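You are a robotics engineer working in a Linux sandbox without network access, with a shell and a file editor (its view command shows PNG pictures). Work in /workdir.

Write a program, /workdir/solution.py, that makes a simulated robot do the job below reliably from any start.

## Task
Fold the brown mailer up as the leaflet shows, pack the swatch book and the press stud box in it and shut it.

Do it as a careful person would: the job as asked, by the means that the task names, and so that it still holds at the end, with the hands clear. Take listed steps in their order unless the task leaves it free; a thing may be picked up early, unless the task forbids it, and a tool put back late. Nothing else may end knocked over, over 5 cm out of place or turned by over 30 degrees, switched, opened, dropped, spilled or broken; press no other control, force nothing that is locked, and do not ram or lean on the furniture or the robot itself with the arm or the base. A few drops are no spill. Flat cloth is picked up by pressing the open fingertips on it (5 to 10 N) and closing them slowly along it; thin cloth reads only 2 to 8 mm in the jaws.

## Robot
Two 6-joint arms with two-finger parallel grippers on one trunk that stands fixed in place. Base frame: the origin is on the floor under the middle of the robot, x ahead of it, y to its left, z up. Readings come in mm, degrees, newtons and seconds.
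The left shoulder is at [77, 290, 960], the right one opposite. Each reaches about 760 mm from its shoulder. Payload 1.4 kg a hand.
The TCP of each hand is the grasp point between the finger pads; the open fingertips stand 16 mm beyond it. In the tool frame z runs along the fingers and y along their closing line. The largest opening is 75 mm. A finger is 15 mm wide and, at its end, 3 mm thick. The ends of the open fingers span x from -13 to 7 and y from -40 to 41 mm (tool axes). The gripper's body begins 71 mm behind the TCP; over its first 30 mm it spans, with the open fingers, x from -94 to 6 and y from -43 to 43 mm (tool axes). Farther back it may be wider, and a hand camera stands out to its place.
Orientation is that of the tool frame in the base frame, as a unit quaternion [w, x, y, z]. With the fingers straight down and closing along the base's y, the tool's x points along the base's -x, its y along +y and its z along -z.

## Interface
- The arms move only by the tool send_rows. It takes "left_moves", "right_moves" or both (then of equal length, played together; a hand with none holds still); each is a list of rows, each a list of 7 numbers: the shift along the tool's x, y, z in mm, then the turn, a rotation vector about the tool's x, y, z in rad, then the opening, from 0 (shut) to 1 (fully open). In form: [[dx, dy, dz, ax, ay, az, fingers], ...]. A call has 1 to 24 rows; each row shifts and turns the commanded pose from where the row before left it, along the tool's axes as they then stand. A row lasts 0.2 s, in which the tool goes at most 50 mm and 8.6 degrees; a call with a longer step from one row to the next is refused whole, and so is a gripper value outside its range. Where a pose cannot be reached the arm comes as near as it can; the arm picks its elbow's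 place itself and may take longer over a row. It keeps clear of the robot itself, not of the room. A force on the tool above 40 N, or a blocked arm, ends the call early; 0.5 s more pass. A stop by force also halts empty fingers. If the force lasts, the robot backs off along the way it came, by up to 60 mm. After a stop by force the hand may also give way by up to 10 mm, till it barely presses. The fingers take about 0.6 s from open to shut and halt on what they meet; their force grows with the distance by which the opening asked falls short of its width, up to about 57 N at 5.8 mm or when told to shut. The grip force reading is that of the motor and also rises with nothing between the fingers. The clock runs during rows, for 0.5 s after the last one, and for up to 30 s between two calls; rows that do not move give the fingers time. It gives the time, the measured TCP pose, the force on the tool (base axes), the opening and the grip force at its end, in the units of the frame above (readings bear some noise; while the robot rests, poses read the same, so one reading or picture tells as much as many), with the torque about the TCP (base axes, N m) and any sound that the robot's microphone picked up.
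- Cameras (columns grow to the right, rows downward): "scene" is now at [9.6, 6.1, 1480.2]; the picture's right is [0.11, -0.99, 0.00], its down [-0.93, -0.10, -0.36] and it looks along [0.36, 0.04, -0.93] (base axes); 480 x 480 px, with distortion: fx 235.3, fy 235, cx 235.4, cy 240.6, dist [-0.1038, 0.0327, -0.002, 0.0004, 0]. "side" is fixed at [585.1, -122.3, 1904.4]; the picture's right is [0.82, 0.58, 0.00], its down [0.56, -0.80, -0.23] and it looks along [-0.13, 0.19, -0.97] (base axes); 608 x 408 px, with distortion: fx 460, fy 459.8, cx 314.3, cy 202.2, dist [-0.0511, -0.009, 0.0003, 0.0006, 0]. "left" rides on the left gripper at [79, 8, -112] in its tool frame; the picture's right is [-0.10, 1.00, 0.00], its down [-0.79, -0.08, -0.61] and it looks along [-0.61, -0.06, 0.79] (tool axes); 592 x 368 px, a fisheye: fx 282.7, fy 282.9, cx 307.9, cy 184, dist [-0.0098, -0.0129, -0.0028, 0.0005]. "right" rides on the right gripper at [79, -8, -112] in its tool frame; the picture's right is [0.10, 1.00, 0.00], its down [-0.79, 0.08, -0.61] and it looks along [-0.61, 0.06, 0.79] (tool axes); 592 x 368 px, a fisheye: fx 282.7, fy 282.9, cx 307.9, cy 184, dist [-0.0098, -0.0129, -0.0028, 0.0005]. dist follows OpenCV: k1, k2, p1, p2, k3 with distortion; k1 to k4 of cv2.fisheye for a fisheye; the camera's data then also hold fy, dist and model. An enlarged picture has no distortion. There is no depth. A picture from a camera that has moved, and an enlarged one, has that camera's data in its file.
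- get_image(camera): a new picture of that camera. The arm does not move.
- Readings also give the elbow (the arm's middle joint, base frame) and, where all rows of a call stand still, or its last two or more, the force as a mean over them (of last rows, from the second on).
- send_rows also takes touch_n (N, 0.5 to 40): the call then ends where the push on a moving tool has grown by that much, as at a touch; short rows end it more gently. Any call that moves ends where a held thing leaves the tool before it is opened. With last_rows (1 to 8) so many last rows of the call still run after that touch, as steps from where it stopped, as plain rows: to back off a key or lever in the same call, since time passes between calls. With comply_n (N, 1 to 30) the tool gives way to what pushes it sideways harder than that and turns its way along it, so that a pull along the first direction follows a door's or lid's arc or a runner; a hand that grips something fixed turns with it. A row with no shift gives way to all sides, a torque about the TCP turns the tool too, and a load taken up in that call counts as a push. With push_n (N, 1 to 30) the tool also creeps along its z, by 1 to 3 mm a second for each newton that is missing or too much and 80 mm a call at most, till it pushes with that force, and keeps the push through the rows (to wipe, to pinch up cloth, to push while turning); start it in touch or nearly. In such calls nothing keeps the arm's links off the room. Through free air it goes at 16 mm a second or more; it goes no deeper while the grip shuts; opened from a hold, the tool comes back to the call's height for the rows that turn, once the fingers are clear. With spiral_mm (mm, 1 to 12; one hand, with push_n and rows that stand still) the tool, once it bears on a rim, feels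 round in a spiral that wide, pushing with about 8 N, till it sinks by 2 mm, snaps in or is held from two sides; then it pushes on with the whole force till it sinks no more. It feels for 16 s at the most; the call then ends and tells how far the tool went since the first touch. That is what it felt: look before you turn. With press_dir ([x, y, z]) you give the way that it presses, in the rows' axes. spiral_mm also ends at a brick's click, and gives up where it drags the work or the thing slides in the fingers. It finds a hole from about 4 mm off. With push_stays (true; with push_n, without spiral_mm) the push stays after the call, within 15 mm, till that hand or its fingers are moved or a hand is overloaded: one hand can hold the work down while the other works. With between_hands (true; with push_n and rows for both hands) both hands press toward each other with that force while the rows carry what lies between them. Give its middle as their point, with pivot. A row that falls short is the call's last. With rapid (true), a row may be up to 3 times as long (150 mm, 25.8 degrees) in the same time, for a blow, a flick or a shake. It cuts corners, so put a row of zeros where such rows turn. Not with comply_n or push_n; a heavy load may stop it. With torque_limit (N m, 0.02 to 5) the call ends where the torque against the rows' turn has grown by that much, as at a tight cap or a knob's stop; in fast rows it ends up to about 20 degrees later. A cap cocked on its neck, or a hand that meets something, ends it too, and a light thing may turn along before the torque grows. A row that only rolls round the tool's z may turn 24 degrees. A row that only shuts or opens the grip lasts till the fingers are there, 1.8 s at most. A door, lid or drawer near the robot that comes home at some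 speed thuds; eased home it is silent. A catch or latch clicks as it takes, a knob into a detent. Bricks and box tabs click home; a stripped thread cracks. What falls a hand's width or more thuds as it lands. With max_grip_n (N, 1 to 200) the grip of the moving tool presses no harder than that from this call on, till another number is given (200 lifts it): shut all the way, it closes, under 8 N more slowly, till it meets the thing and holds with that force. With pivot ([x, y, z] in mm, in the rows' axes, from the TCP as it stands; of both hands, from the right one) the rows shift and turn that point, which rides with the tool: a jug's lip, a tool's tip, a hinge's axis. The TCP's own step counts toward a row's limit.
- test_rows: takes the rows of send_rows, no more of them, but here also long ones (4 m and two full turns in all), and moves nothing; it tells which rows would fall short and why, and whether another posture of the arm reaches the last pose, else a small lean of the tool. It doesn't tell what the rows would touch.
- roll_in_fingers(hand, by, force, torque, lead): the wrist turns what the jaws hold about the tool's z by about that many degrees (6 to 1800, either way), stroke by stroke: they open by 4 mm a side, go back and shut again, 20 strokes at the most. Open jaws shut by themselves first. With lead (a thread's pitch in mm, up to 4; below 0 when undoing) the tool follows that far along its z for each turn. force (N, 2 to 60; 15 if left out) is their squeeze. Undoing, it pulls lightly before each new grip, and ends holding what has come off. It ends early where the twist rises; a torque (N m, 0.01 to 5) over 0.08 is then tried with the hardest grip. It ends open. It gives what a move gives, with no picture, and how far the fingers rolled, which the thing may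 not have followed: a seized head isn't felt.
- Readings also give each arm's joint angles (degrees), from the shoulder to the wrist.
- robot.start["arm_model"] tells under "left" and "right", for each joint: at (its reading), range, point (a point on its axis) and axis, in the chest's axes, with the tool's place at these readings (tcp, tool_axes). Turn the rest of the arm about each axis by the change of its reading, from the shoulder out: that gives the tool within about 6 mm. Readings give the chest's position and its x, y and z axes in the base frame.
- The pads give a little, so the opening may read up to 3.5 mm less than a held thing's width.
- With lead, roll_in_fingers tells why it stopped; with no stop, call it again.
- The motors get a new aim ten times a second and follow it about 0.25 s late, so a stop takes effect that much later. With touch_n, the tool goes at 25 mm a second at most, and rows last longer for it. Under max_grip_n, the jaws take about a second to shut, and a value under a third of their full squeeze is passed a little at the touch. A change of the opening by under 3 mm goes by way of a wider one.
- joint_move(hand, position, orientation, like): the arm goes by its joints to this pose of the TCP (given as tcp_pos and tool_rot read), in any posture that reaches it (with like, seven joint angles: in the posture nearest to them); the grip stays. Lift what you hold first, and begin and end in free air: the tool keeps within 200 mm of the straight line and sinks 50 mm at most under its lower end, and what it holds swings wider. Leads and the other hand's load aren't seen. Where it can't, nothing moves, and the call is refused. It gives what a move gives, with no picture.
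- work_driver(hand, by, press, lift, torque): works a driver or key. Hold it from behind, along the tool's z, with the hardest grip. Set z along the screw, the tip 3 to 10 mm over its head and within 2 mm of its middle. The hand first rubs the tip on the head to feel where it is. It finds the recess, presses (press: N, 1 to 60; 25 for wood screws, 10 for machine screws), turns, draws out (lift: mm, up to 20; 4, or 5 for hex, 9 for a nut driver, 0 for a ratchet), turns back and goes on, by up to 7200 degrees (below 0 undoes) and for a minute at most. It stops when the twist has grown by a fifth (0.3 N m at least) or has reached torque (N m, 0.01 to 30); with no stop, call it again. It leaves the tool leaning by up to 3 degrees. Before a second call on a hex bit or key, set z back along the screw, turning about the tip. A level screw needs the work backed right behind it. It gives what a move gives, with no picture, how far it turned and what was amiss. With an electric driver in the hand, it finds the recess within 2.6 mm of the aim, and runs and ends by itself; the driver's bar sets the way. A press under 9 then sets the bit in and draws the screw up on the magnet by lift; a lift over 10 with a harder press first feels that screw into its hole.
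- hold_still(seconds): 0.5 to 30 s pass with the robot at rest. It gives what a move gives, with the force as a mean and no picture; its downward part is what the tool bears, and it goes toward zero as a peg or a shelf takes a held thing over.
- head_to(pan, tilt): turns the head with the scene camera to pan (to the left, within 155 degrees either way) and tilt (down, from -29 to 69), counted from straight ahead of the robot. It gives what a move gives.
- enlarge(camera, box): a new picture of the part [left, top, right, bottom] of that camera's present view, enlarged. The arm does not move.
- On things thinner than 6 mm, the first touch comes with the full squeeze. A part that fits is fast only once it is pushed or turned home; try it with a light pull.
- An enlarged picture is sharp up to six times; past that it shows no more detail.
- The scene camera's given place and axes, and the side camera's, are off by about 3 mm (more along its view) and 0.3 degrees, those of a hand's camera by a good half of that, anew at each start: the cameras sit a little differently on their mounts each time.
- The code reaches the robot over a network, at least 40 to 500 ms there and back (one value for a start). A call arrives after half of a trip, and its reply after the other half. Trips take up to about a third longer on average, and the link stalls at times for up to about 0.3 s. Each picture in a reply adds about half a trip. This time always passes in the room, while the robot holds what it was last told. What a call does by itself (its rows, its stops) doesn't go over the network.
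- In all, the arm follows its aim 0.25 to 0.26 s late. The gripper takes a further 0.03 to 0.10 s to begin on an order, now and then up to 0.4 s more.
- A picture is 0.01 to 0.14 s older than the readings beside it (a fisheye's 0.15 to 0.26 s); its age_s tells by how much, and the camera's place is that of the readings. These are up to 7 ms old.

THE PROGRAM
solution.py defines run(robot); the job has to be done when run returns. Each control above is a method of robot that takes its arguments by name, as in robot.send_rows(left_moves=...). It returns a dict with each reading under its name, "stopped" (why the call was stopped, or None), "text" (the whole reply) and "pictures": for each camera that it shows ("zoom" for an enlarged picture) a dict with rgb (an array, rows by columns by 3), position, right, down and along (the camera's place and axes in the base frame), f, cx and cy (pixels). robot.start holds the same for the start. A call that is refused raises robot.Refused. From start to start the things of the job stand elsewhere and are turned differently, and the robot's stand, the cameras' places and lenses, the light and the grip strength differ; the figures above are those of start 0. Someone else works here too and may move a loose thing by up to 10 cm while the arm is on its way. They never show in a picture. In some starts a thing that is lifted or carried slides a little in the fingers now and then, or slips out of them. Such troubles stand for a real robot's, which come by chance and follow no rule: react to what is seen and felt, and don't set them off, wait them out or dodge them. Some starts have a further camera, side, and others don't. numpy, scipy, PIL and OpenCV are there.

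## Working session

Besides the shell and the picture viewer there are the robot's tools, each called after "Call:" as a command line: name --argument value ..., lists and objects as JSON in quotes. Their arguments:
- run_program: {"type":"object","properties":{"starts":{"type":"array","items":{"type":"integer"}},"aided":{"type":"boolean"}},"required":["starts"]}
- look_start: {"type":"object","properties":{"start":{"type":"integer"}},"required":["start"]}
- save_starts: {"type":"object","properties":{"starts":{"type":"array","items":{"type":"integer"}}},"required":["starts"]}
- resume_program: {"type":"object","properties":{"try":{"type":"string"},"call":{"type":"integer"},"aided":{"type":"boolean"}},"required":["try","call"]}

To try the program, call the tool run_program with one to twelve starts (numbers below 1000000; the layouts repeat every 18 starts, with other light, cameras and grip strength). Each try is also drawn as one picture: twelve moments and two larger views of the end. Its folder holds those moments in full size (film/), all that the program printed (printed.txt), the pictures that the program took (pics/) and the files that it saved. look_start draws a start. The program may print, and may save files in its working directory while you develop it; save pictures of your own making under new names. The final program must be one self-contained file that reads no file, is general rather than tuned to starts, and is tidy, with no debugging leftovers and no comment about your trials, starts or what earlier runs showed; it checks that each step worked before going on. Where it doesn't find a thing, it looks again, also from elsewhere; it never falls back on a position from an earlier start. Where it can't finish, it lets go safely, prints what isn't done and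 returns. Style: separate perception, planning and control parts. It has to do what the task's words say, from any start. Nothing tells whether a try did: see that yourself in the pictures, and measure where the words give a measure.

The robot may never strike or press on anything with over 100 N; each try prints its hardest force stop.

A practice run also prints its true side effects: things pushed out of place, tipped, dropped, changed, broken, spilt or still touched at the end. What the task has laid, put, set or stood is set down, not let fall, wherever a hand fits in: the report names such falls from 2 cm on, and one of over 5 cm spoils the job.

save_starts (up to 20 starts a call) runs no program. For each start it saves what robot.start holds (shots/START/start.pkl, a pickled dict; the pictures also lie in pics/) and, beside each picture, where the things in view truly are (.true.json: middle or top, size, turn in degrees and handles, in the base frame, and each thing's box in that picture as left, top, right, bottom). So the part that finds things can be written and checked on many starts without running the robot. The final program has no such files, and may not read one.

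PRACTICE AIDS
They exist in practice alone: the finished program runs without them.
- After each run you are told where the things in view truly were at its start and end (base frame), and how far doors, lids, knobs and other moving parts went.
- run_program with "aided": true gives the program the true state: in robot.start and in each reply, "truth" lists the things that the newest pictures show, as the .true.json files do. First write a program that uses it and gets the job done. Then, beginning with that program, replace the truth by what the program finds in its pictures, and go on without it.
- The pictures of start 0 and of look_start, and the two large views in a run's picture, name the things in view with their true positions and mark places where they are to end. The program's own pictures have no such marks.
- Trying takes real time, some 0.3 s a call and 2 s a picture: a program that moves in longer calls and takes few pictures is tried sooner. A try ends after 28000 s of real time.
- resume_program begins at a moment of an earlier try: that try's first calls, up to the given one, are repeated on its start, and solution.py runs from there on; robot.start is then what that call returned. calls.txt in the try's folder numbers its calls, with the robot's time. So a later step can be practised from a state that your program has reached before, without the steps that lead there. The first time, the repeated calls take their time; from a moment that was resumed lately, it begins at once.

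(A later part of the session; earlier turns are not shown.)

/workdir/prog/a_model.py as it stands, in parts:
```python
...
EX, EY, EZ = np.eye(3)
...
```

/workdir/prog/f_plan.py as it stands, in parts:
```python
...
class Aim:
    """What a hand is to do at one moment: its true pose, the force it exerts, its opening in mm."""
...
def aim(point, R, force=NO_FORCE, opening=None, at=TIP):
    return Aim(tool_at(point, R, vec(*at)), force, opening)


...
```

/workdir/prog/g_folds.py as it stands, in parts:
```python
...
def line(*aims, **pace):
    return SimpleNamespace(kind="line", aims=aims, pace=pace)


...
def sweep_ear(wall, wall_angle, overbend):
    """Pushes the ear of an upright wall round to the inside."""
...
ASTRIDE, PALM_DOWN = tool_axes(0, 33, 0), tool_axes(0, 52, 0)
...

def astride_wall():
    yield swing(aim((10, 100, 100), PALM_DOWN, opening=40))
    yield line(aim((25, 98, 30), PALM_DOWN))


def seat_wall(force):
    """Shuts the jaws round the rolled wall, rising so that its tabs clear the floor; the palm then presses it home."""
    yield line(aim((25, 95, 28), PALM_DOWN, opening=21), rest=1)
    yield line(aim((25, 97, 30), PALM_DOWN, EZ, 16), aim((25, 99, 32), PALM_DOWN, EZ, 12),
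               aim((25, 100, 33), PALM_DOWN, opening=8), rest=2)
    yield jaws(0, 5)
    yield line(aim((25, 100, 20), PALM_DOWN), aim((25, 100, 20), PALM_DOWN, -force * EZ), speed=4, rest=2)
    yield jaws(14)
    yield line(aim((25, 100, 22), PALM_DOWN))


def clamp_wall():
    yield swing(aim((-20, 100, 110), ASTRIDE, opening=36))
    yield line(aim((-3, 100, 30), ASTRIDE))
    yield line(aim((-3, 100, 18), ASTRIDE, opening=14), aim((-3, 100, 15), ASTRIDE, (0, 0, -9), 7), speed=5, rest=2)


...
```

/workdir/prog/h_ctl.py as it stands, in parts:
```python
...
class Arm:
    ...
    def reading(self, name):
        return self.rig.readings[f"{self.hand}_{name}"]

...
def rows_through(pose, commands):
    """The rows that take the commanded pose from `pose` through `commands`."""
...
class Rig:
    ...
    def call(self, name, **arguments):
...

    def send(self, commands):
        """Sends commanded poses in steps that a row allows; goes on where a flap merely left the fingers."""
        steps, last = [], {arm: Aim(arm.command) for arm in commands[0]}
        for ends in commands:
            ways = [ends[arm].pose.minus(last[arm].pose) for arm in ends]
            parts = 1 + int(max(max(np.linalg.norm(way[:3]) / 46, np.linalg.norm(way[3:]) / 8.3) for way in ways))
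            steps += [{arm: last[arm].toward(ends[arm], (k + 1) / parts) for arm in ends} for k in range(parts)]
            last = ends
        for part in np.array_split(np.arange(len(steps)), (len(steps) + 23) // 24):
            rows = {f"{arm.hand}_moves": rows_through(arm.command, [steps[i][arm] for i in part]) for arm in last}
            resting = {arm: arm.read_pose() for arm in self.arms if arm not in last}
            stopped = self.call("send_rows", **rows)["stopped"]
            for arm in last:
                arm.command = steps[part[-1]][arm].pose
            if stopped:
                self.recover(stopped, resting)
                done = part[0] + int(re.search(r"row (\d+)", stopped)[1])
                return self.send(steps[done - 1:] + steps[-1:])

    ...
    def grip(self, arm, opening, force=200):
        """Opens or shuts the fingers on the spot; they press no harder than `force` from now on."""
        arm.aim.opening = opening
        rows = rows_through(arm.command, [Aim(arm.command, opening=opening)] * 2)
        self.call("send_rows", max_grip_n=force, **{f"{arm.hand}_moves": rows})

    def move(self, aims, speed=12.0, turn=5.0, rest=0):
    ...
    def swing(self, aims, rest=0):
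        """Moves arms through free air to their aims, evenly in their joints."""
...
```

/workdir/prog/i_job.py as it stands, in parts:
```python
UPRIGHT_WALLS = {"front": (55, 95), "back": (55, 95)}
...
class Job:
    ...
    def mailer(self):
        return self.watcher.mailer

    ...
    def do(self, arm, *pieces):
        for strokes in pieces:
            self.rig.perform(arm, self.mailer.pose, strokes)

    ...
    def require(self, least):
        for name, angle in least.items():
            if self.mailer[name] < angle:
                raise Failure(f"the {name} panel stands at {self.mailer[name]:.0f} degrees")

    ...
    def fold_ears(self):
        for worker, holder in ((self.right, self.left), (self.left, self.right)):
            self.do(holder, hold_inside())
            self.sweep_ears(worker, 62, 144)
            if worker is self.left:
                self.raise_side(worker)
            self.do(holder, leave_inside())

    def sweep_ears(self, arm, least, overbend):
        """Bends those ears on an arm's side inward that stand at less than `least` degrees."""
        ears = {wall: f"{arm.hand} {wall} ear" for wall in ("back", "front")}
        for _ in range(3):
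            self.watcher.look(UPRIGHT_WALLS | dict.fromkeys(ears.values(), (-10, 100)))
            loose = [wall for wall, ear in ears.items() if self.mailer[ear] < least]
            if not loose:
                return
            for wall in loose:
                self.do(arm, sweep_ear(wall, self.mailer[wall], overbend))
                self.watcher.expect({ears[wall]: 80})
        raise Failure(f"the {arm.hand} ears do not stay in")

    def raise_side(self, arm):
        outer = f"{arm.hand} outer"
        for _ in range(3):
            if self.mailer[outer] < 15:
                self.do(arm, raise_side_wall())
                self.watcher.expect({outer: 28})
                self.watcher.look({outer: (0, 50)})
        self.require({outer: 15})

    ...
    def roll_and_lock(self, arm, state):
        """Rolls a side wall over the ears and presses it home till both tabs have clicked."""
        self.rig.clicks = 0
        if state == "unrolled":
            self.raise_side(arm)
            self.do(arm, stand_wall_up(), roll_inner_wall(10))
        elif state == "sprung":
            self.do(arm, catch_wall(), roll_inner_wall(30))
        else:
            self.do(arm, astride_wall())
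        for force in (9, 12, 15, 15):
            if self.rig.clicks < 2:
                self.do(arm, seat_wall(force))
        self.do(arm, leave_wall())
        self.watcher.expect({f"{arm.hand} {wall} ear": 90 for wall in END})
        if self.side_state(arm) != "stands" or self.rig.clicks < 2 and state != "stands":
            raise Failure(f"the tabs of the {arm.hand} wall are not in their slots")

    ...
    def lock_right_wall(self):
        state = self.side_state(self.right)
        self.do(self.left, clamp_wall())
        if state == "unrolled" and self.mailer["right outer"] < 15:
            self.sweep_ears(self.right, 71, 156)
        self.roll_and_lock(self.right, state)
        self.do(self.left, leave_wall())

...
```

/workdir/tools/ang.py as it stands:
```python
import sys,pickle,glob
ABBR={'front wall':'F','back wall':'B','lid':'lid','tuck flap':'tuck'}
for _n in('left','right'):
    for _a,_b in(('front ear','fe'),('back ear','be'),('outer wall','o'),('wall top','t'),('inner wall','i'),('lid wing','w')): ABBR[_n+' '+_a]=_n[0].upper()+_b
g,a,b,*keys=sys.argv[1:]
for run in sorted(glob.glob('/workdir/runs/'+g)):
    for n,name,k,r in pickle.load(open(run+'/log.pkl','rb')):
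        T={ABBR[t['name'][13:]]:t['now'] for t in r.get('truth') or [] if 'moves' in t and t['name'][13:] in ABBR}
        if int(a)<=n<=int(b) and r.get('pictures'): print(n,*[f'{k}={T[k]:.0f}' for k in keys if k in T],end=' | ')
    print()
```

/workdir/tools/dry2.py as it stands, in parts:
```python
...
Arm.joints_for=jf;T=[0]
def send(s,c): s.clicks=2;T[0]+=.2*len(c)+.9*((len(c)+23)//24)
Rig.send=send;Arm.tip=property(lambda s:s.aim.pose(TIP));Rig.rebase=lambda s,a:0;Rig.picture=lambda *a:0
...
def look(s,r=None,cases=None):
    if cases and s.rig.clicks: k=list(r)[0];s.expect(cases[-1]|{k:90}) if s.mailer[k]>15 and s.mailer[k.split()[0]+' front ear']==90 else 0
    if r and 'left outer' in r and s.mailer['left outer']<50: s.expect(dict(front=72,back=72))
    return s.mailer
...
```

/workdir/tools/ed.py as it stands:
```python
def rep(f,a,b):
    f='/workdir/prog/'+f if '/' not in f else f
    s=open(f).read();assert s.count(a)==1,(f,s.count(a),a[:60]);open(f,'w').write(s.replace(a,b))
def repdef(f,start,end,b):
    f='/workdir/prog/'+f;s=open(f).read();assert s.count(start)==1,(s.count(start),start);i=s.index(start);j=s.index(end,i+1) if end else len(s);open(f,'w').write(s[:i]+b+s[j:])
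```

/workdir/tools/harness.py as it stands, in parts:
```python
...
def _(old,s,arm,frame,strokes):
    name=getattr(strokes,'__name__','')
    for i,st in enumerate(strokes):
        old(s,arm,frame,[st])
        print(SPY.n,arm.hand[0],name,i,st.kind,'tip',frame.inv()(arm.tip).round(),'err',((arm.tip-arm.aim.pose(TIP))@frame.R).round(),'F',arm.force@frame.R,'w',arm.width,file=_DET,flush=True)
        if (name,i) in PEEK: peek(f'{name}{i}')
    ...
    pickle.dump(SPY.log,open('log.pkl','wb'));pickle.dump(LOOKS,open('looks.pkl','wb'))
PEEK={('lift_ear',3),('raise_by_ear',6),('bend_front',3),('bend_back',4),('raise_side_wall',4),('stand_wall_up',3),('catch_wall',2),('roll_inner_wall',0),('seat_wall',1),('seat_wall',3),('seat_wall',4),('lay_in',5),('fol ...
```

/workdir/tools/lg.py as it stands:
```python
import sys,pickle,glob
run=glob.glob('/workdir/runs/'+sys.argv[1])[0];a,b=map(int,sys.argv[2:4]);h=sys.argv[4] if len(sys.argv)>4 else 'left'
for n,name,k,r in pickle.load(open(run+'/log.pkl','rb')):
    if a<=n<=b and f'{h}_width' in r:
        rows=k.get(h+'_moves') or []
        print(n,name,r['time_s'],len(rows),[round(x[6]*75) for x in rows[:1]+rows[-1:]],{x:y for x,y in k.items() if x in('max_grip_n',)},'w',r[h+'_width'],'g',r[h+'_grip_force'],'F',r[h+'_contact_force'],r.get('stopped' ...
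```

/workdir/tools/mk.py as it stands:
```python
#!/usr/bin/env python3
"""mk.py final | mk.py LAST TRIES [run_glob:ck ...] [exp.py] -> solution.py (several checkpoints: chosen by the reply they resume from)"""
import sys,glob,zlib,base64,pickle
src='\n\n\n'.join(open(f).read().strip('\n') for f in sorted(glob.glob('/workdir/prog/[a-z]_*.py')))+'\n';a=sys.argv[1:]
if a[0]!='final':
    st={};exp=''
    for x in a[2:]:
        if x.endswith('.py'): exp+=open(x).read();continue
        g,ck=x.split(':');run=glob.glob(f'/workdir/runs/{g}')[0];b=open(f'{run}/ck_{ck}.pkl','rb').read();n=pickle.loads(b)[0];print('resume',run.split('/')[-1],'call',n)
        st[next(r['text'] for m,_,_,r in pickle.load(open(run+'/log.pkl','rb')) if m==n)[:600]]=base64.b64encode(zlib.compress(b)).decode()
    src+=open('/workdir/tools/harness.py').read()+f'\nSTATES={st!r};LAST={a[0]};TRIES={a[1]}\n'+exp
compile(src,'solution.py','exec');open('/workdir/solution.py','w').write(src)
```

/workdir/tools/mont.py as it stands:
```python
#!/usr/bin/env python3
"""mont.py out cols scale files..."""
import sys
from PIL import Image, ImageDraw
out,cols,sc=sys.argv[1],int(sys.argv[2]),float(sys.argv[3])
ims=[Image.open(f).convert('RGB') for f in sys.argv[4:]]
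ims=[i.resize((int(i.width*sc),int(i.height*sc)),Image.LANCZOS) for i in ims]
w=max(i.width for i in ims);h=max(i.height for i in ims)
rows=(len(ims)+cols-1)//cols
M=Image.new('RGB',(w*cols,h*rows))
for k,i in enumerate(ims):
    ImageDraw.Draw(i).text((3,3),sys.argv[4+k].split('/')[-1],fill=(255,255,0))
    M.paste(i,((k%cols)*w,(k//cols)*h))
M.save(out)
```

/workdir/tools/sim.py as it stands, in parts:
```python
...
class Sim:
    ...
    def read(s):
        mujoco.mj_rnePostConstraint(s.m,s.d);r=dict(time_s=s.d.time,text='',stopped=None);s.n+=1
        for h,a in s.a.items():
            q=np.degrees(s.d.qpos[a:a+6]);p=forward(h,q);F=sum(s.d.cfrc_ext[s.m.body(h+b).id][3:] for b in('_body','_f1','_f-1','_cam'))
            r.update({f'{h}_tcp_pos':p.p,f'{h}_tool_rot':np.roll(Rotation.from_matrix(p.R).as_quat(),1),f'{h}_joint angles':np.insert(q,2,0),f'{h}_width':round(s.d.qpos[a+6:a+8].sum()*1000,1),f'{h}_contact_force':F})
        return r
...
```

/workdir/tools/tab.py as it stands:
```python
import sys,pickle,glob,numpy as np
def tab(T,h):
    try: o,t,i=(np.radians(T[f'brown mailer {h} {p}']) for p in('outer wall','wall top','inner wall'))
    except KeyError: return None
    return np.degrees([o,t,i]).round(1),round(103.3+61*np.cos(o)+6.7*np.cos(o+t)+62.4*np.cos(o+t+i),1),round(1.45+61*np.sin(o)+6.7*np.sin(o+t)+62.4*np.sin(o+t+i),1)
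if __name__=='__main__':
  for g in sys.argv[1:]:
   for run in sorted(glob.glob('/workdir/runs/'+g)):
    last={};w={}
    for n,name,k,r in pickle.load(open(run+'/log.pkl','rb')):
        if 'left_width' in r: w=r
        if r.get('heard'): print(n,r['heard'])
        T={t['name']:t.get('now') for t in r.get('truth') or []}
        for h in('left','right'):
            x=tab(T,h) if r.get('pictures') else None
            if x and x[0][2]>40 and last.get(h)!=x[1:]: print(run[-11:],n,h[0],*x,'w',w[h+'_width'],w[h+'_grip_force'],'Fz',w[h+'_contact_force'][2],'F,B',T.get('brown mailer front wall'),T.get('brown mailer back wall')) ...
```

Call:
resume_program --try "046_start31" --call 203 --aided true

```text
start 31: the program ran to its end; ended at 715 s after 99 calls; force stops 1, the hardest at 40 N; side effects: none; picture: runs/048_start31/film.png
truly, at the start (base frame, mm): brown mailer middle [373.0, 2.0, 741.0], turned -81.0 degrees; swatch book middle [355.0, 390.0, 748.0], turned 65.0 degrees; brown mailer inside top [377.0, 2.0, 743.0], turned -81.0 degrees; press stud box middle [308.0, -296.0, 749.0], turned 6.0 degrees; brown mailer right front ear middle [305.0, -136.0, 741.0], turned to -0.0 degrees (shut 90.0, open 0.0); brown mailer right outer wall middle [394.0, -131.0, 741.0], turned to -0.0 degrees (shut 90.0, open 0.0); brown mailer right wall top middle [399.0, -164.0, 741.0], turned to 0.0 degrees (shut 90.0, open 0.0); brown mailer front wall middle [285.0, -12.0, 741.0], turned to 0.0 degrees (shut 90.0, open 0.0); brown mailer right inner wall middle [404.0, -197.0, 741.0], turned to 0.0 degrees (shut 90.0, open 0.0); brown mailer right back ear middle [480.0, -109.0, 741.0], turned to 0.0 degrees (shut 90.0, open 0.0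); brown mailer left front ear middle [267.0, 113.0, 741.0], turned to -0.0 degrees (shut 90.0, open 0.0); brown mailer left wall top middle [347.0, 168.0, 741.0], turned to 0.0 degrees (shut 90.0, open 0.0); brown mailer left inner wall middle [342.0, 200.0, 741.0], turned to 0.0 degrees (shut 90.0, open 0.0); brown mailer left outer wall middle [353.0, 134.0, 741.0], turned to -0.0 degrees (shut 90.0, open 0.0); brown mailer back wall middle [462.0, 15.0, 741.0], turned to -0.0 degrees (shut 90.0, open 0.0); brown mailer left back ear middle [441.0, 140.0, 741.0], turned to 0.0 degrees (shut 90.0, open 0.0)
truly, at the end (base frame, mm): brown mailer middle [417.0, 68.0, 741.0], turned -94.0 degrees; swatch book middle [356.0, 430.0, 748.0], turned 0.0 degrees; brown mailer inside top [421.0, 67.0, 743.0], turned -94.0 degrees; press stud box middle [281.0, -330.0, 749.0], turned -45.0 degrees; brown mailer left wall top middle [428.0, 209.0, 792.0], turned to 52.1 degrees (shut 90.0, open 0.0); brown mailer left front ear middle [384.0, 175.0, 776.0], turned to 79.5 degrees (shut 90.0, open 0.0); brown mailer left inner wall middle [426.0, 179.0, 804.0], turned to 60.6 degrees (shut 90.0, open 0.0); brown mailer left outer wall middle [427.0, 190.0, 765.0], turned to 50.4 degrees (shut 90.0, open 0.0); brown mailer left lid wing middle [505.0, 176.0, 859.0], turned to 0.3 degrees (shut 90.0, open 0.0); brown mailer left back ear middle [464.0, 170.0, 775.0], turned to 78.3 degrees (shut 90.0, open 0.0); brown mailer front wall middle [351.0, 73.0, 771.0], turned to 76.0 degrees (shut 90.0, open 0.0); mailer leaflet middle [621.0, 462.0, 873.0], turned -94.0 degrees
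truly, parts that move: brown mailer right front ear turns from 90 (shut) to 0 (open) degrees: -0 at the start, -0 to 85.6 on the way, 70.7 at the end; brown mailer right outer wall turns from 90 (shut) to 0 (open) degrees: -0 at the start, -0 to 4.9 on the way, 0 at the end; brown mailer right wall top turns from 90 (shut) to 0 (open) degrees: 0 at the start, 0 to 1.1 on the way, 0.7 at the end; brown mailer front wall turns from 90 (shut) to 0 (open) degrees: 0 at the start, 0 to 89.7 on the way, 76 at the end; brown mailer right inner wall turns from 90 (shut) to 0 (open) degrees: 0 at the start, 0 to 0.9 on the way, 0.7 at the end; brown mailer right back ear turns from 90 (shut) to 0 (open) degrees: 0 at the start, 0 to 80.6 on the way, 58.4 at the end; brown mailer left front ear turns from 90 (shut) to 0 (open) degrees: -0 at the start, -0 to 89.8 on the way, 79.5 at the end; brown mailer left wall top turns from 90 (shut) to 0 (open) degrees: 0 at the start, 0 to 98.2 on the way, 52.1 at the end
```

```bash
cd /workdir; cat runs/048_start31/out.txt | cut -c1-150; grep -E "stand_wall|catch|roll_inner|seat_wall|leave" runs/048_start31/det.txt | cut -c1-130 | head -34; python3 tools/tab.py 048* | head -8;  python3 tools/mont.py pics/m.png 4 0.7 $(ls runs/048_start31/pk_*{stand,roll,seat}*.jpg | sort | head -8)
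```

```text
[204] 407,7,6 [-1. -4.  0.] 0.92 Lo=28
[205] 407,7,7 [-1. -4.  1.] 0.91 F=72 B=72
[210] 408,7,7 [-0. -4.  1.] 0.95 F=88 B=82
[212] 407,7,7 [-1. -4.  1.] 0.94 F=89 B=85
[214] 408,7,7 [-0. -4.  1.] 0.95 F=89 B=87
  # 229 stopped in row 2 (left hand): the force on the tool passed its limit at 40 N (the readings are from after the 
[265] 417,64,-4 [-0. -4. -0.] 0.54 B=88(79) Lfe=90(80) Lo=48 Rfe=81(71) Rbe=72(58)
!! FAIL 265 the tabs of the left wall are not in their slots
[278] 417,64,-4 [-0. -4. -0.] 0.57 F=89(76) Lfe=89(80) Lbe=90(78) Lo=48
[279] 417,64,-4 [ 0. -4. -0.] 0.84 F=75 B=80 Lfe=89(80) Lbe=92(78)
  # 281 right hand out of reach, approached as far as the arm can: row 1 (row 1: joint 6 at its end (1 is at the shoul
[284] 417,64,-4 [-0. -4. -0.] 0.90 F=75 B=80 Lfe=89(80) Rfe=81(71) Rbe=72(58)
[286] 417,64,-4 [-0. -4. -0.] 0.83 F=75 B=80 Rfe=82(71) Rbe=71(58)
[291] 417,64,-4 [ 0. -4. -0.] 0.88 F=75 B=81 Lfe=88(80) Rfe=82(71) Rbe=71(58)
!! FAIL 292 the front and back walls do not stay upright
!! GAVE UP lock the left side wall the front and back walls do not stay upright
215 l stand_wall_up 0 swing tip [ 28. 282.  79.] err [-0.  1.  1.] F [ 0.2 -0.6  0.1] w 56.4
216 l stand_wall_up 1 line tip [ 28. 277.  14.] err [-0.  1. -3.] F [ 0.1 -0.6 -0.5] w 56.4
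217 l stand_wall_up 2 line tip [ 26. 257.  14.] err [-2. -1. -3.] F [-0.6 -0.7  0.4] w 56.4
219 l stand_wall_up 3 line tip [26. 85. 59.] err [-2.  2. -2.] F [ 0.5 -0.6 -2.2] w 48.5
    stand_wall_up3 B=87 Lfe=90 Lbe=90 Lo=90 Lt=84 Li=11 Rfe=84 Rbe=79
221 l roll_inner_wall 0 line tip [27. 93. 27.] err [-1. -1.  0.] F [ 1.2 -0.8 -4.2] w 23.5
    roll_inner_wall0 B=87 Lfe=90 Lbe=90 Lo=89 Lt=98 Li=62 Rfe=84 Rbe=79
223 l seat_wall 0 line tip [26. 93. 28.] err [ 1. -2. -0.] F [ 0.7 -1.3 -1.4] w 22.4
224 l seat_wall 1 line tip [26. 97. 36.] err [ 1. -3.  3.] F [-0.7  1.7  2.1] w 9.8
    seat_wall1 F=89 Lfe=90 Lbe=90 Lo=90 Lt=70 Li=109 Rfe=86 Rbe=81 Ro=2
226 l seat_wall 2 jaws tip [26. 97. 35.] err [ 1. -3.  2.] F [-0.6  1.5  2. ] w 9.5
227 l seat_wall 3 line tip [30. 99. 33.] err [ 5. -1. 13.] F [  2.3  -1.4 -15.3] w 8.8
    seat_wall3 F=90 Lfe=90 Lbe=90 Lo=90 Lt=70 Li=110 Rfe=85 Rbe=80
229 l seat_wall 4 jaws tip [31. 94. 32.] err [ 6. -6. 12.] F [  2.6  -1.  -16. ] w 13.8
    seat_wall4 F=89 Lfe=90 Lbe=90 Lo=90 Lt=70 Li=108 Rfe=78 Rbe=74
231 l seat_wall 5 line tip [52. 84. 74.] err [ 27. -16.  52.] F [0.8 0.7 1. ] w 13.8
232 l seat_wall 0 line tip [56. 73. 88.] err [ 31. -22.  60.] F [-0.5 -0.7  1.2] w 20.8
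233 l seat_wall 1 line tip [54. 79. 91.] err [ 29. -21.  58.] F [-0.9  0.8  0.9] w 7.5
    seat_wall1 F=89 Lfe=90 Lbe=90 Lo=90 Lt=70 Li=107 Rfe=75 Rbe=74
235 l seat_wall 2 jaws tip [54. 78. 91.] err [ 29. -22.  58.] F [-0.3  0.2  0.3] w 0.0
236 l seat_wall 3 line tip [41. 75. 49.] err [ 16. -25.  29.] F [-0.2  2.1 -6.8] w 0.0
    seat_wall3 F=89 B=84 Lfe=90 Lbe=90 Lo=90 Lt=70 Li=107 Rfe=74 Rbe=73
238 l seat_wall 4 jaws tip [41. 74. 50.] err [ 16. -26.  30.] F [ 0.4  1.9 -8. ] w 13.7
    seat_wall4 F=89 B=83 Lfe=90 Lbe=90 Lo=90 Lt=70 Li=107 Rfe=71 Rbe=71
240 l seat_wall 5 line tip [58. 76. 79.] err [ 33. -24.  57.] F [0.2 0.8 0.8] w 14.0
241 l seat_wall 0 line tip [57. 76. 85.] err [ 32. -19.  57.] F [-0.1 -1.2  0.8] w 21.1
242 l seat_wall 1 line tip [55. 80. 90.] err [ 30. -20.  57.] F [-0.8  0.6  0.4] w 8.1
    seat_wall1 Lfe=90 Lbe=90 Lo=90 Lt=70 Li=107 Rfe=71 Rbe=69
244 l seat_wall 2 jaws tip [54. 80. 88.] err [ 29. -20.  55.] F [-0.3  0.7  0.5] w 0.1
245 l seat_wall 3 line tip [37. 83. 40.] err [ 12. -17.  20.] F [  0.3   0.7 -10.1] w 0.0
    seat_wall3 F=89 B=83 Lfe=90 Lbe=90 Lo=90 Lt=70 Li=107 Rfe=71 Rbe=68
247 l seat_wall 4 jaws tip [17. 99. 14.] err [-8. -1. -6.] F [-0.5  0.8 -4.8] w 13.9
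    seat_wall4 F=83 B=83 Lfe=89 Lbe=89 Lo=88 Lt=70 Li=90 Rfe=71 Rbe=51
249 l seat_wall 5 line tip [57. 79. 81.] err [ 32. -21.  59.] F [ 0.2 -0.2  0.4] w 14.0
048_start31 222 l [89.3 98.2 62. ] 75.5 3.1 w 23.5 2.1 Fz 4.3 F,B None 86.9
048_start31 225 l [ 89.8  69.6 108.7] 95.2 2.4 w 9.8 30.1 Fz -2.5 F,B 89.4 None
048_start31 228 l [ 90.   70.1 110. ] 97.1 2.3 w 8.8 25.0 Fz 15.3 F,B 89.5 None
048_start31 230 l [ 89.8  69.6 107.6] 94.0 2.5 w 13.8 0.1 Fz 0.0 F,B 89.1 None
048_start31 234 l [ 89.7  69.7 107.3] 93.8 2.5 w 7.5 0.1 Fz -1.0 F,B 89.1 None
048_start31 237 l [ 89.7  69.7 107.1] 93.5 2.5 w 0.0 0.0 Fz 6.0 F,B 89.1 84.3
048_start31 243 l [ 89.7  69.7 106.9] 93.3 2.5 w 8.1 0.0 Fz -0.8 F,B None None
048_start31 246 l [ 89.7  69.8 106.7] 93.2 2.5 w 0.0 0.1 Fz 9.8 F,B 88.8 83.3
```

View /workdir/pics/m.png

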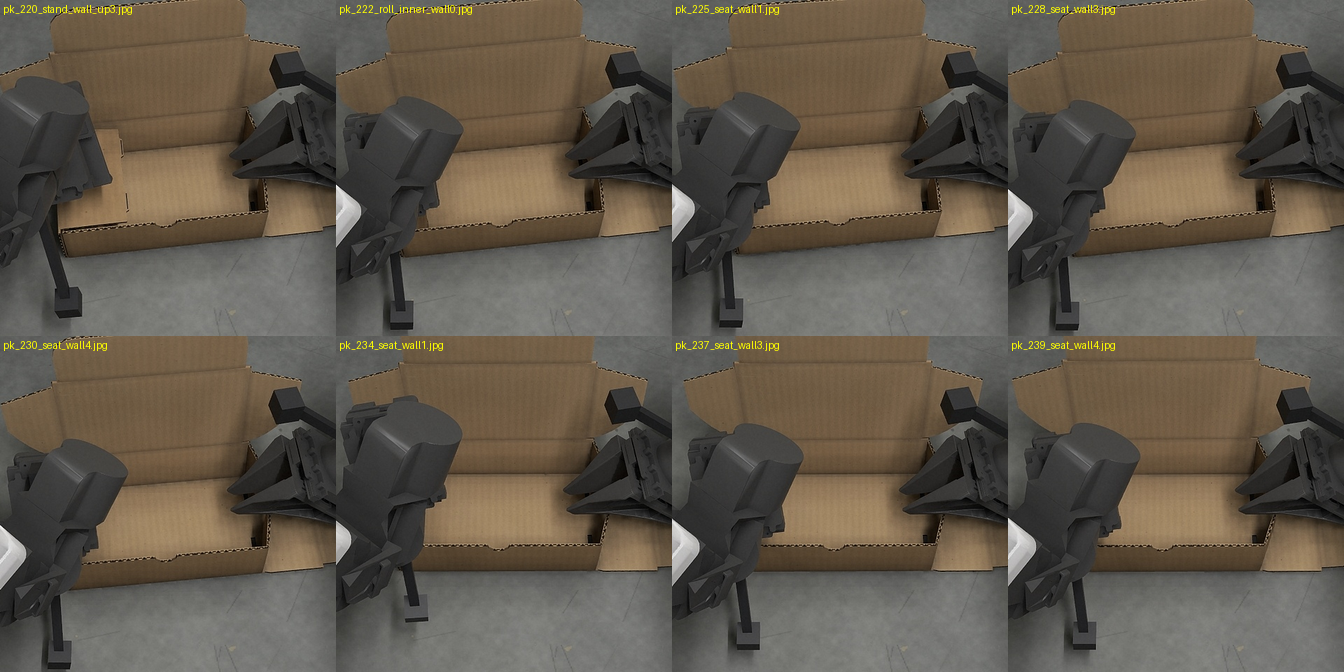

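```bash
cd /workdir && python3 tools/lg.py 048* 221 229 | cut -c1-150; python3 tools/lg.py 046_start31 53 60 | cut -c1-150; python3 - <<'E'
import pickle
L=pickle.load(open('/workdir/runs/048_start31/log.pkl','rb'))
for n,name,k,r in L:
    if n in(226,227): print(r['text'][:420].replace('\n','; '))
E
grep -l max_grip runs/04[0-4]*/calls.txt | head -3
```

```text
221 send_rows 561.9 12 [44, 23] {} w 23.5 g 2.1 F [-0.5, 0.3, 4.3] None None
223 send_rows 564.5 3 [21, 21] {} w 22.4 g 14.8 F [-0.8, 1.2, 1.4] None None
224 send_rows 566.4 5 [16, 8] {} w 9.8 g 30.1 F [1.0, -1.0, -2.5] None None
226 send_rows 568.3 2 [0, 0] {'max_grip_n': 5} w 9.5 g 29.0 F [0.8, -2.1, -1.8] None None
227 send_rows 571.3 10 [0, 0] {} w 8.8 g 25.0 F [-2.2, 1.6, 15.3] None None
229 send_rows 573.0 2 [14, 14] {'max_grip_n': 200} w 13.8 g 0.1 F [-0.2, -0.2, 0.0] stopped in row 2 (left hand): the force on the tool passed its lim
53 send_rows 104.8 5 [75, 75] {} w 75.0 g 0.0 F [0.0, -0.5, 0.4] None None
54 send_rows 107.0 6 [75, 75] {} w 75.0 g 0.1 F [0.1, -0.1, 0.3] None None
55 send_rows 109.3 2 [0, 0] {'max_grip_n': 30} w 48.6 g 26.6 F [0.2, -0.2, 1.6] None None
56 send_rows 111.2 5 [0, 0] {} w 48.6 g 26.6 F [0.2, 0.7, -0.8] None None
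57 send_rows 114.3 11 [0, 0] {} w 48.6 g 26.5 F [-2.1, -0.1, 0.3] None None
58 send_rows 117.0 9 [0, 0] {} w 48.6 g 26.7 F [-0.9, -0.1, 2.4] None None
59 send_rows 118.5 2 [75, 75] {'max_grip_n': 200} w 74.4 g 0.0 F [0.7, -2.6, 3.1] None None
60 send_rows 121.4 10 [75, 75] {} w 74.6 g 0.1 F [0.2, 0.1, -0.7] None None
time_s: 568.3; left_tcp_pos: [412.6, 115.5, 778.8]; left_tool_rot: [0.425, -0.074, 0.902, 0.011]; left_contact_force: [0.8, -2.1, -1.8]; left_mean force: [0.74, -1.44, -2.05]; left_moment: [0.24, -0.18, -0.01]; left_width: 9.5; left_grip_force: 29.0; left_joint angles: [37.3, 27.9, 0.0, 135.9, -25.0, 122.0, 34.4]; left_elbow: [174.1, 212.9, 1193.0]; right_tcp_pos: [419.2, -78.8, 805.9]; right_tool_rot: [-0.318, 0.634, 0.666, 0.
time_s: 571.3; left_tcp_pos: [410.5, 118.0, 770.3]; left_tool_rot: [0.427, -0.071, 0.901, 0.016]; left_contact_force: [-2.2, 1.6, 15.3]; left_mean force: [-2.49, 1.17, 15.34]; left_moment: [0.11, 0.01, -0.05]; left_width: 8.8; left_grip_force: 25.0; left_joint angles: [37.4, 29.6, 0.0, 136.7, -27.6, 122.5, 33.9]; left_elbow: [178.9, 207.9, 1189.9]; right_tcp_pos: [419.0, -77.8, 805.7]; right_tool_rot: [-0.318, 0.632, 0.668, 0.2
```

```bash
cd /workdir && cat > /tmp/p.py <<'E'
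exec(open('/workdir/tools/ed.py').read())
rep('h_ctl.py','def send(self, commands):','def send(self, commands, **options):')
rep('h_ctl.py','self.call("send_rows", **rows)["stopped"]','self.call("send_rows", **rows, **options)["stopped"]')
rep('h_ctl.py','''        rows = rows_through(arm.command, [Aim(arm.command, opening=opening)] * 2)
        self.call("send_rows", max_grip_n=force, **{f"{arm.hand}_moves": rows})
''','''        self.send([{arm: Aim(arm.command, opening=opening)}] * 2, max_grip_n=force)
''')
repdef('g_folds.py','def astride_wall','def clamp_wall','''def astride_wall():
    yield swing(aim((10, 100, 100), PALM_DOWN, opening=40))
    yield line(aim((25, 98, 30), PALM_DOWN))


def pinch_wall():
    """Squeezes the inner wall against the outer one, rising so that its tabs slide over the floor."""
    yield line(aim((25, 95, 27), PALM_DOWN, opening=21))
    yield line(aim((25, 97, 28), PALM_DOWN, EZ, 14), aim((25, 100, 30), PALM_DOWN, opening=5), speed=2, rest=4)


def seat_wall(force):
    """With the jaws only just round the rolled wall, the palm presses its tabs into the slots."""
    yield line(aim((25, 100, 29), PALM_DOWN, opening=16), rest=1)
    yield line(aim((25, 100, 22), PALM_DOWN), speed=3)
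    yield line(aim((25, 100, 22), PALM_DOWN, opening=8.8), rest=2)
    yield line(aim((25, 100, 18), PALM_DOWN, -force * EZ), rest=3)
    yield line(aim((25, 100, 23), PALM_DOWN))


''')
rep('i_job.py','''        for force in (9, 12, 15, 15):
            if self.rig.clicks < 2:
                self.do(arm, seat_wall(force))
''','''        for force in (9, 12, 12, 15, 15):
            if self.rig.clicks < 2:
                self.do(arm, pinch_wall() if arm.width > 11 else [], seat_wall(force))
''')
rep('/workdir/tools/harness.py',"('seat_wall',1),('seat_wall',3),('seat_wall',4)","('pinch_wall',1),('seat_wall',2),('seat_wall',3)")
rep('/workdir/tools/harness.py',"'w',arm.width,","'w',arm.width,arm.reading('grip_force'),")
rep('/workdir/tools/dry2.py','def send(s,c):','def send(s,c,**k):')
E
python3 /tmp/p.py && python3 tools/dry2.py 13 2>&1 | tail -1| cut -c1-220 && python3 tools/mk.py 10 1 046_start31:4
```

```text
13 [402.   0.] [8, 8] sl:0 pr:0 ease {} gap {} slide [110] 73 711 4
resume 046_start31 call 203
```

Call:
resume_program --try "046_start31" --call 203 --aided true

```text
start 31: the program ran to its end; ended at 705 s after 79 calls; force stops 0; side effects: none; picture: runs/049_start31/film.png
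truly, at the start (base frame, mm): brown mailer middle [373.0, 2.0, 741.0], turned -81.0 degrees; swatch book middle [355.0, 390.0, 748.0], turned 65.0 degrees; brown mailer inside top [377.0, 2.0, 743.0], turned -81.0 degrees; press stud box middle [308.0, -296.0, 749.0], turned 6.0 degrees; brown mailer right front ear middle [305.0, -136.0, 741.0], turned to -0.0 degrees (shut 90.0, open 0.0); brown mailer right outer wall middle [394.0, -131.0, 741.0], turned to -0.0 degrees (shut 90.0, open 0.0); brown mailer right wall top middle [399.0, -164.0, 741.0], turned to 0.0 degrees (shut 90.0, open 0.0); brown mailer front wall middle [285.0, -12.0, 741.0], turned to 0.0 degrees (shut 90.0, open 0.0); brown mailer right inner wall middle [404.0, -197.0, 741.0], turned to 0.0 degrees (shut 90.0, open 0.0); brown mailer right back ear middle [480.0, -109.0, 741.0], turned to 0.0 degrees (shut 90.0, open 0.0); brown mailer left front ear middle [267.0, 113.0, 741.0], turned to -0.0 degrees (shut 90.0, open 0.0); brown mailer left wall top middle [347.0, 168.0, 741.0], turned to 0.0 degrees (shut 90.0, open 0.0); brown mailer left inner wall middle [342.0, 200.0, 741.0], turned to 0.0 degrees (shut 90.0, open 0.0); brown mailer left outer wall middle [353.0, 134.0, 741.0], turned to -0.0 degrees (shut 90.0, open 0.0); brown mailer back wall middle [462.0, 15.0, 741.0], turned to -0.0 degrees (shut 90.0, open 0.0); brown mailer left back ear middle [441.0, 140.0, 741.0], turned to 0.0 degrees (shut 90.0, open 0.0)
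truly, at the end (base frame, mm): brown mailer middle [414.0, 16.0, 741.0], turned -84.0 degrees; swatch book middle [356.0, 430.0, 748.0], turned 0.0 degrees; brown mailer inside top [418.0, 17.0, 743.0], turned -84.0 degrees; press stud box middle [281.0, -330.0, 749.0], turned -45.0 degrees; brown mailer right inner wall middle [435.0, -179.0, 764.0], turned to -0.4 degrees (shut 90.0, open 0.0); brown mailer left lid wing middle [467.0, 137.0, 861.0], turned to 0.2 degrees (shut 90.0, open 0.0); brown mailer left wall top middle [403.0, 116.0, 803.0], turned to 82.5 degrees (shut 90.0, open 0.0); brown mailer left front ear middle [370.0, 112.0, 772.0], turned to 89.5 degrees (shut 90.0, open 0.0); brown mailer right wall top middle [432.0, -150.0, 748.0], turned to 25.9 degrees (shut 90.0, open 0.0); brown mailer left outer wall middle [403.0, 119.0, 772.0], turned to 89.6 degrees (shut 90.0, open 0.0); mailer leaflet middle [621.0, 462.0, 873.0], turned -94.0 degrees; brown mailer left inner wall middle [404.0, 112.0, 773.0], turned to 96.8 degrees (shut 90.0, open 0.0); brown mailer right front ear middle [391.0, -93.0, 772.0], turned to 76.5 degrees (shut 90.0, open 0.0); brown mailer left back ear middle [438.0, 119.0, 772.0], turned to 89.5 degrees (shut 90.0, open 0.0)
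truly, parts that move: brown mailer right front ear turns from 90 (shut) to 0 (open) degrees: -0 at the start, -0 to 83 on the way, 76.5 at the end; brown mailer right outer wall turns from 90 (shut) to 0 (open) degrees: -0 at the start, -0 to 6.3 on the way, 4 at the end; brown mailer right wall top turns from 90 (shut) to 0 (open) degrees: 0 at the start, 0 to 29.1 on the way, 25.9 at the end; brown mailer front wall turns from 90 (shut) to 0 (open) degrees: 0 at the start, 0 to 89.7 on the way, 88 at the end; brown mailer right inner wall turns from 90 (shut) to 0 (open) degrees: 0 at the start, -0.9 to 4.2 on the way, -0.4 at the end; brown mailer right back ear turns from 90 (shut) to 0 (open) degrees: 0 at the start, 0 to 78.4 on the way, 71.7 at the end; brown mailer left front ear turns from 90 (shut) to 0 (open) degrees: -0 at the start, -0 to 89.8 on the way, 89.5 at the end; brown mailer left wall top turns from 90 (shut) to 0 (open) degrees: 0 at the start, 0 to 92.3 on the way, 82.5 at the end
```

```bash
cd /workdir; cat runs/049_start31/out.txt | cut -c1-150; grep -E "pinch|catch|roll_inner|seat_wall|raise_side_wall[ ]?[345]" runs/049_start31/det.txt | cut -c1-130 | head -20; python3 tools/tab.py 049* | head -8; python3 tools/ang.py 049* 230 300 F B Rfe Rbe Ro Rt
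```

```text
[204] 407,7,6 [-1. -4.  0.] 0.92 Lo=28
[205] 407,7,7 [-1. -4.  1.] 0.91 F=72 B=72
[210] 408,7,7 [-0. -4.  1.] 0.92 F=88 B=81
[212] 408,7,7 [-0. -4.  1.] 0.94 F=89 B=84
[214] 408,7,7 [-0. -4.  1.] 0.95 F=89 B=86
  # 223 stopped in row 2 (left hand): the held thing left the tool; the commanded pose is now the measured one
  # 233 heard: click, click
[240] 407,8,7 [ 0. -4. -0.] 0.93 Lo=87
== CK 5 lock the left side wal call 243 t 602.9
[244] 407,9,7 [-0. -3. -0.] 0.93 Ro=1
[248] 407,9,6 [ 0. -3. -1.] 0.95 F=88 B=86 Rfe=76 Rbe=71
[256] 408,9,7 [-0. -4. -0.] 0.91 Ro=10(3) Rt=1(26)
[264] 408,9,6 [-1. -4.  0.] 0.90 Ro=10(4) Rt=1(26)
[272] 409,9,6 [-0. -4.  0.] 0.90 Ro=9(4) Rt=1(26)
!! FAIL 272 the right outer panel stands at 9 degrees
!! GAVE UP lock the right side wall the right outer panel stands at 9 degrees
221 l roll_inner_wall 0 line tip [27. 95. 26.] err [-1.  2. -1.] F [ 2.7 -1.8 -6.2] w 20.5 37.9
    roll_inner_wall0 B=86 Lfe=90 Lbe=89 Lo=89 Lt=92 Li=70 Rfe=83 Rbe=78
226 l pinch_wall 0 line tip [25. 94. 26.] err [-0. -1. -1.] F [-0.2  0.1 -0.1] w 20.8 1.3
227 l pinch_wall 1 line tip [24. 98. 30.] err [-1. -2. -0.] F [-1.1  1.9  2.1] w 8.6 37.0
    pinch_wall1 F=88 Lfe=90 Lbe=90 Lo=90 Lt=71 Li=110 Rfe=78 Rbe=73
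229 l seat_wall 0 line tip [24. 99. 29.] err [-1. -1.  0.] F [-0.3  0.4 -0.8] w 15.6 0.1
230 l seat_wall 1 line tip [ 24. 100.  22.] err [-1. -0.  0.] F [-0.3 -0.3 -1.8] w 15.7 0.1
231 l seat_wall 2 line tip [ 24. 100.  22.] err [-1. -0. -0.] F [ 0.3 -0.5 -1.7] w 9.4 6.6
    seat_wall2 F=89 Lfe=90 Lbe=90 Lo=90 Lt=75 Li=106 Rfe=77 Rbe=72
233 l seat_wall 3 line tip [28. 98. 25.] err [ 3. -2.  7.] F [  0.7  -0.2 -11.9] w 9.4 7.8
    seat_wall3 F=89 Lfe=90 Lbe=90 Lo=90 Lt=80 Li=100 Rfe=76 Rbe=72
235 l seat_wall 4 line tip [24. 99. 22.] err [-1. -1. -1.] F [-0.   1.7  1.9] w 9.4 7.4
252 r raise_side_wall 3 line tip [  -3. -230.    8.] err [-3.  2.  1.] F [ 2.1 -0.  -0.4] w 60.1 0.1
253 r raise_side_wall 4 line tip [  -1. -143.  100.] err [-1.  3.  1.] F [-0.9  0.2  0.4] w 60.1 0.0
    raise_side_wall4 F=88 Lfe=90 Lbe=90 Lo=90 Lt=82 Li=99 Rfe=77 Rbe=72 Ro=3 Rt=26
255 r raise_side_wall 5 line tip [   2. -250.   50.] err [2. 0. 3.] F [-0.7  0.3  0.6] w 60.1 0.1
260 r raise_side_wall 3 line tip [  -1. -227.   11.] err [-1.  5.  4.] F [ 0.8 -0.6 -0.5] w 60.1 0.0
261 r raise_side_wall 4 line tip [  -1. -143.  102.] err [-1.  3.  4.] F [-0.7  0.4  0.3] w 60.1 0.1
    raise_side_wall4 F=88 Lfe=90 Lbe=90 Lo=90 Lt=82 Li=99 Rfe=77 Rbe=72 Ro=4 Rt=26
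263 r raise_side_wall 5 line tip [   1. -249.   50.] err [1. 1. 3.] F [2.  0.7 0.6] w 60.1 0.0
049_start31 222 l [89.  92.3 70.5] 78.2 3.0 w 20.5 37.9 Fz 9.8 F,B None 86.4
049_start31 228 l [ 89.9  70.6 109.5] 97.1 2.3 w 8.6 37.0 Fz -2.1 F,B 88.4 None
049_start31 232 l [ 90.   74.6 105.6] 97.1 1.8 w 9.4 6.6 Fz 2.4 F,B 88.8 None
233 click, click
049_start31 234 l [ 90.   80.1 100.2] 97.0 1.2 w 9.4 7.8 Fz 12.6 F,B 88.8 None
049_start31 244 l [89.6 80.  99.3] 95.9 1.3 w 38.4 0.1 Fz -0.7 F,B None None
049_start31 248 l [89.8 80.6 99.8] 97.1 1.2 w 8.8 33.1 Fz 17.5 F,B 88.8 86.4
049_start31 254 l [89.7 81.7 98.7] 97.1 1.1 w 8.8 33.0 Fz 16.4 F,B 88.1 None
232 F=89 Rfe=77 Rbe=72 Ro=1 Rt=1 | 234 F=89 Rfe=76 Rbe=72 Ro=1 Rt=1 | 240 F=89 B=86 Rfe=76 Rbe=72 Ro=1 Rt=1 | 244 Rfe=76 Rbe=72 Ro=1 Rt=1 | 248 F=89 B=86 Rt=1 | 254 F=88 Rfe=77 Rbe=72 Ro=3 Rt=26 | 256 F=88 B=86 Ro=3 Rt=26 | 262 F=88 Rfe=77 Rbe=72 Ro=4 Rt=26 | 264 F=88 B=86 Ro=4 Rt=26 | 270 F=88 Rfe=77 Rbe=72 Ro=4 Rt=26 | 272 F=88 B=86 Rbe=72 Ro=4 Rt=26 | 
```

```bash
cd /workdir && cat > /tmp/p.py <<'E'
exec(open('/workdir/tools/ed.py').read())
repdef('i_job.py','    def sweep_ears','    def raise_side','''    def sweep_ears(self, arm, wanted, overbend):
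        """Bends the ears on an arm's side inward till they stay at about the wanted angle."""
        ears = {wall: f"{arm.hand} {wall} ear" for wall in ("back", "front")}
        ranges = UPRIGHT_WALLS | dict.fromkeys(ears.values(), (-10, 100))
        self.watcher.look(ranges)
        for _ in range(2):
            loose = [wall for wall, ear in ears.items() if self.mailer[ear] < wanted]
            if loose:
                self.do(arm, *[sweep_ear(wall, self.mailer[wall], overbend) for wall in loose])
                self.watcher.look(ranges, [{ears[wall]: 80 for wall in loose}])
        self.require(dict.fromkeys(ears.values(), wanted - 4))

''')
rep('i_job.py','self.sweep_ears(worker, 62, 144)','self.sweep_ears(worker, 68, 144)')
rep('i_job.py','self.sweep_ears(self.right, 71, 156)','self.sweep_ears(self.right, 80, 156)')
E
python3 /tmp/p.py && python3 tools/mk.py 10 1 049_start31:5
```

```text
resume 049_start31 call 243
```

Call:
resume_program --try "049_start31" --call 243 --aided true

```text
start 31: the program ran to its end; ended at 776 s after 83 calls; force stops 0; side effects: swatch book was let fall 3 cm into its place; picture: runs/050_start31/film.png
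truly, at the start (base frame, mm): brown mailer middle [373.0, 2.0, 741.0], turned -81.0 degrees; swatch book middle [355.0, 390.0, 748.0], turned 65.0 degrees; brown mailer inside top [377.0, 2.0, 743.0], turned -81.0 degrees; press stud box middle [308.0, -296.0, 749.0], turned 6.0 degrees; brown mailer right front ear middle [305.0, -136.0, 741.0], turned to -0.0 degrees (shut 90.0, open 0.0); brown mailer right outer wall middle [394.0, -131.0, 741.0], turned to -0.0 degrees (shut 90.0, open 0.0); brown mailer right wall top middle [399.0, -164.0, 741.0], turned to 0.0 degrees (shut 90.0, open 0.0); brown mailer front wall middle [285.0, -12.0, 741.0], turned to 0.0 degrees (shut 90.0, open 0.0); brown mailer right inner wall middle [404.0, -197.0, 741.0], turned to 0.0 degrees (shut 90.0, open 0.0); brown mailer right back ear middle [480.0, -109.0, 741.0], turned to 0.0 degrees (shut 90.0, open 0.0); brown mailer left front ear middle [267.0, 113.0, 741.0], turned to -0.0 degrees (shut 90.0, open 0.0); brown mailer left wall top middle [347.0, 168.0, 741.0], turned to 0.0 degrees (shut 90.0, open 0.0); brown mailer left inner wall middle [342.0, 200.0, 741.0], turned to 0.0 degrees (shut 90.0, open 0.0); brown mailer left outer wall middle [353.0, 134.0, 741.0], turned to -0.0 degrees (shut 90.0, open 0.0); brown mailer back wall middle [462.0, 15.0, 741.0], turned to -0.0 degrees (shut 90.0, open 0.0); brown mailer left back ear middle [441.0, 140.0, 741.0], turned to 0.0 degrees (shut 90.0, open 0.0)
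truly, at the end (base frame, mm): brown mailer middle [409.0, 12.0, 741.0], turned -84.0 degrees; swatch book middle [358.0, 427.0, 748.0], turned 4.0 degrees; brown mailer inside top [413.0, 13.0, 743.0], turned -84.0 degrees; press stud box middle [281.0, -330.0, 749.0], turned -45.0 degrees; brown mailer left lid wing middle [462.0, 133.0, 861.0], turned to 0.2 degrees (shut 90.0, open 0.0); brown mailer left wall top middle [398.0, 112.0, 803.0], turned to 81.4 degrees (shut 90.0, open 0.0); brown mailer left front ear middle [365.0, 108.0, 771.0], turned to 89.5 degrees (shut 90.0, open 0.0); brown mailer left outer wall middle [398.0, 115.0, 772.0], turned to 89.6 degrees (shut 90.0, open 0.0); mailer leaflet middle [621.0, 462.0, 873.0], turned -94.0 degrees; brown mailer left inner wall middle [399.0, 108.0, 774.0], turned to 97.9 degrees (shut 90.0, open 0.0); brown mailer right front ear middle [387.0, -91.0, 771.0], turned to 89.5 degrees (shut 90.0, open 0.0); brown mailer right wall top middle [420.0, -87.0, 803.0], turned to 80.3 degrees (shut 90.0, open 0.0); brown mailer left back ear middle [433.0, 116.0, 772.0], turned to 89.5 degrees (shut 90.0, open 0.0)
truly, parts that move: brown mailer right front ear turns from 90 (shut) to 0 (open) degrees: -0 at the start, -0 to 169.1 on the way, 89.5 at the end; brown mailer right outer wall turns from 90 (shut) to 0 (open) degrees: -0 at the start, -0 to 90.4 on the way, 89.6 at the end; brown mailer right wall top turns from 90 (shut) to 0 (open) degrees: 0 at the start, 0 to 98.7 on the way, 80.3 at the end; brown mailer front wall turns from 90 (shut) to 0 (open) degrees: 0 at the start, 0 to 89.7 on the way, 88.6 at the end; brown mailer right inner wall turns from 90 (shut) to 0 (open) degrees: 0 at the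 start, 0 to 111 on the way, 98.9 at the end; brown mailer right back ear turns from 90 (shut) to 0 (open) degrees: 0 at the start, 0 to 156.4 on the way, 89.5 at the end; brown mailer left front ear turns from 90 (shut) to 0 (open) degrees: -0 at the start, -0 to 89.9 on the way, 89.5 at the end; brown mailer left wall top turns from 90 (shut) to 0 (open) degrees: 0 at the start, 0 to 92.3 on the way, 81.4 at the end
```

```bash
cd /workdir; cat runs/050_start31/out.txt | cut -c1-150; python3 tools/tab.py 050* | grep -v " l " | head -12
```

```text
[244] 407,9,7 [-0. -3. -0.] 0.93 Ro=1
[248] 407,8,7 [ 0. -4. -0.] 0.94 F=88 B=86 Rfe=76 Rbe=71
[259] 407,8,6 [-1. -4.  0.] 0.90 F=88 B=86 Rfe=93 Rbe=87
[267] 408,8,6 [-0. -4.  0.] 0.89 Ro=29
  # 290 heard: click, click
[297] 410,8,6 [ 0. -4.  0.] 0.93 Ro=88
== CK 6 lock the right side wa call 301 t 736.6
[303] 409,9,6 [ 0. -3.  0.] 0.90
[304] holds False (array([ -6., 425.,   8.]), 0.0, 0)
[306] loc swatc [355. 427. 180.] [-1. -3. -0.]
[308] hand swatc [356. 428. 180.] [-0. -2. -0.]
  # 312 stopped in row 5 (left hand): the held thing left the tool; the commanded pose is now the measured one
!! FAIL 315 the left hand is empty
!! GAVE UP pack the swatch book the left hand is emptyTraceback (most recent call last):
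  File "/workdir/tools/tab.py", line 16, in <module>
    if x and x[0][2]>40 and last.get(h)!=x[1:]: print(run[-11:],n,h[0],*x,'w',w[h+'_width'],w[h+'_grip_force'],'Fz',w[h+'_contact_force'][2],'F,B',T.get('brown mailer front wall'),T.get('brown mailer back wall'));last[h]=x[1:]
                                                                              ~^^^^^^^^^^^^
KeyError: 'left_width'
```

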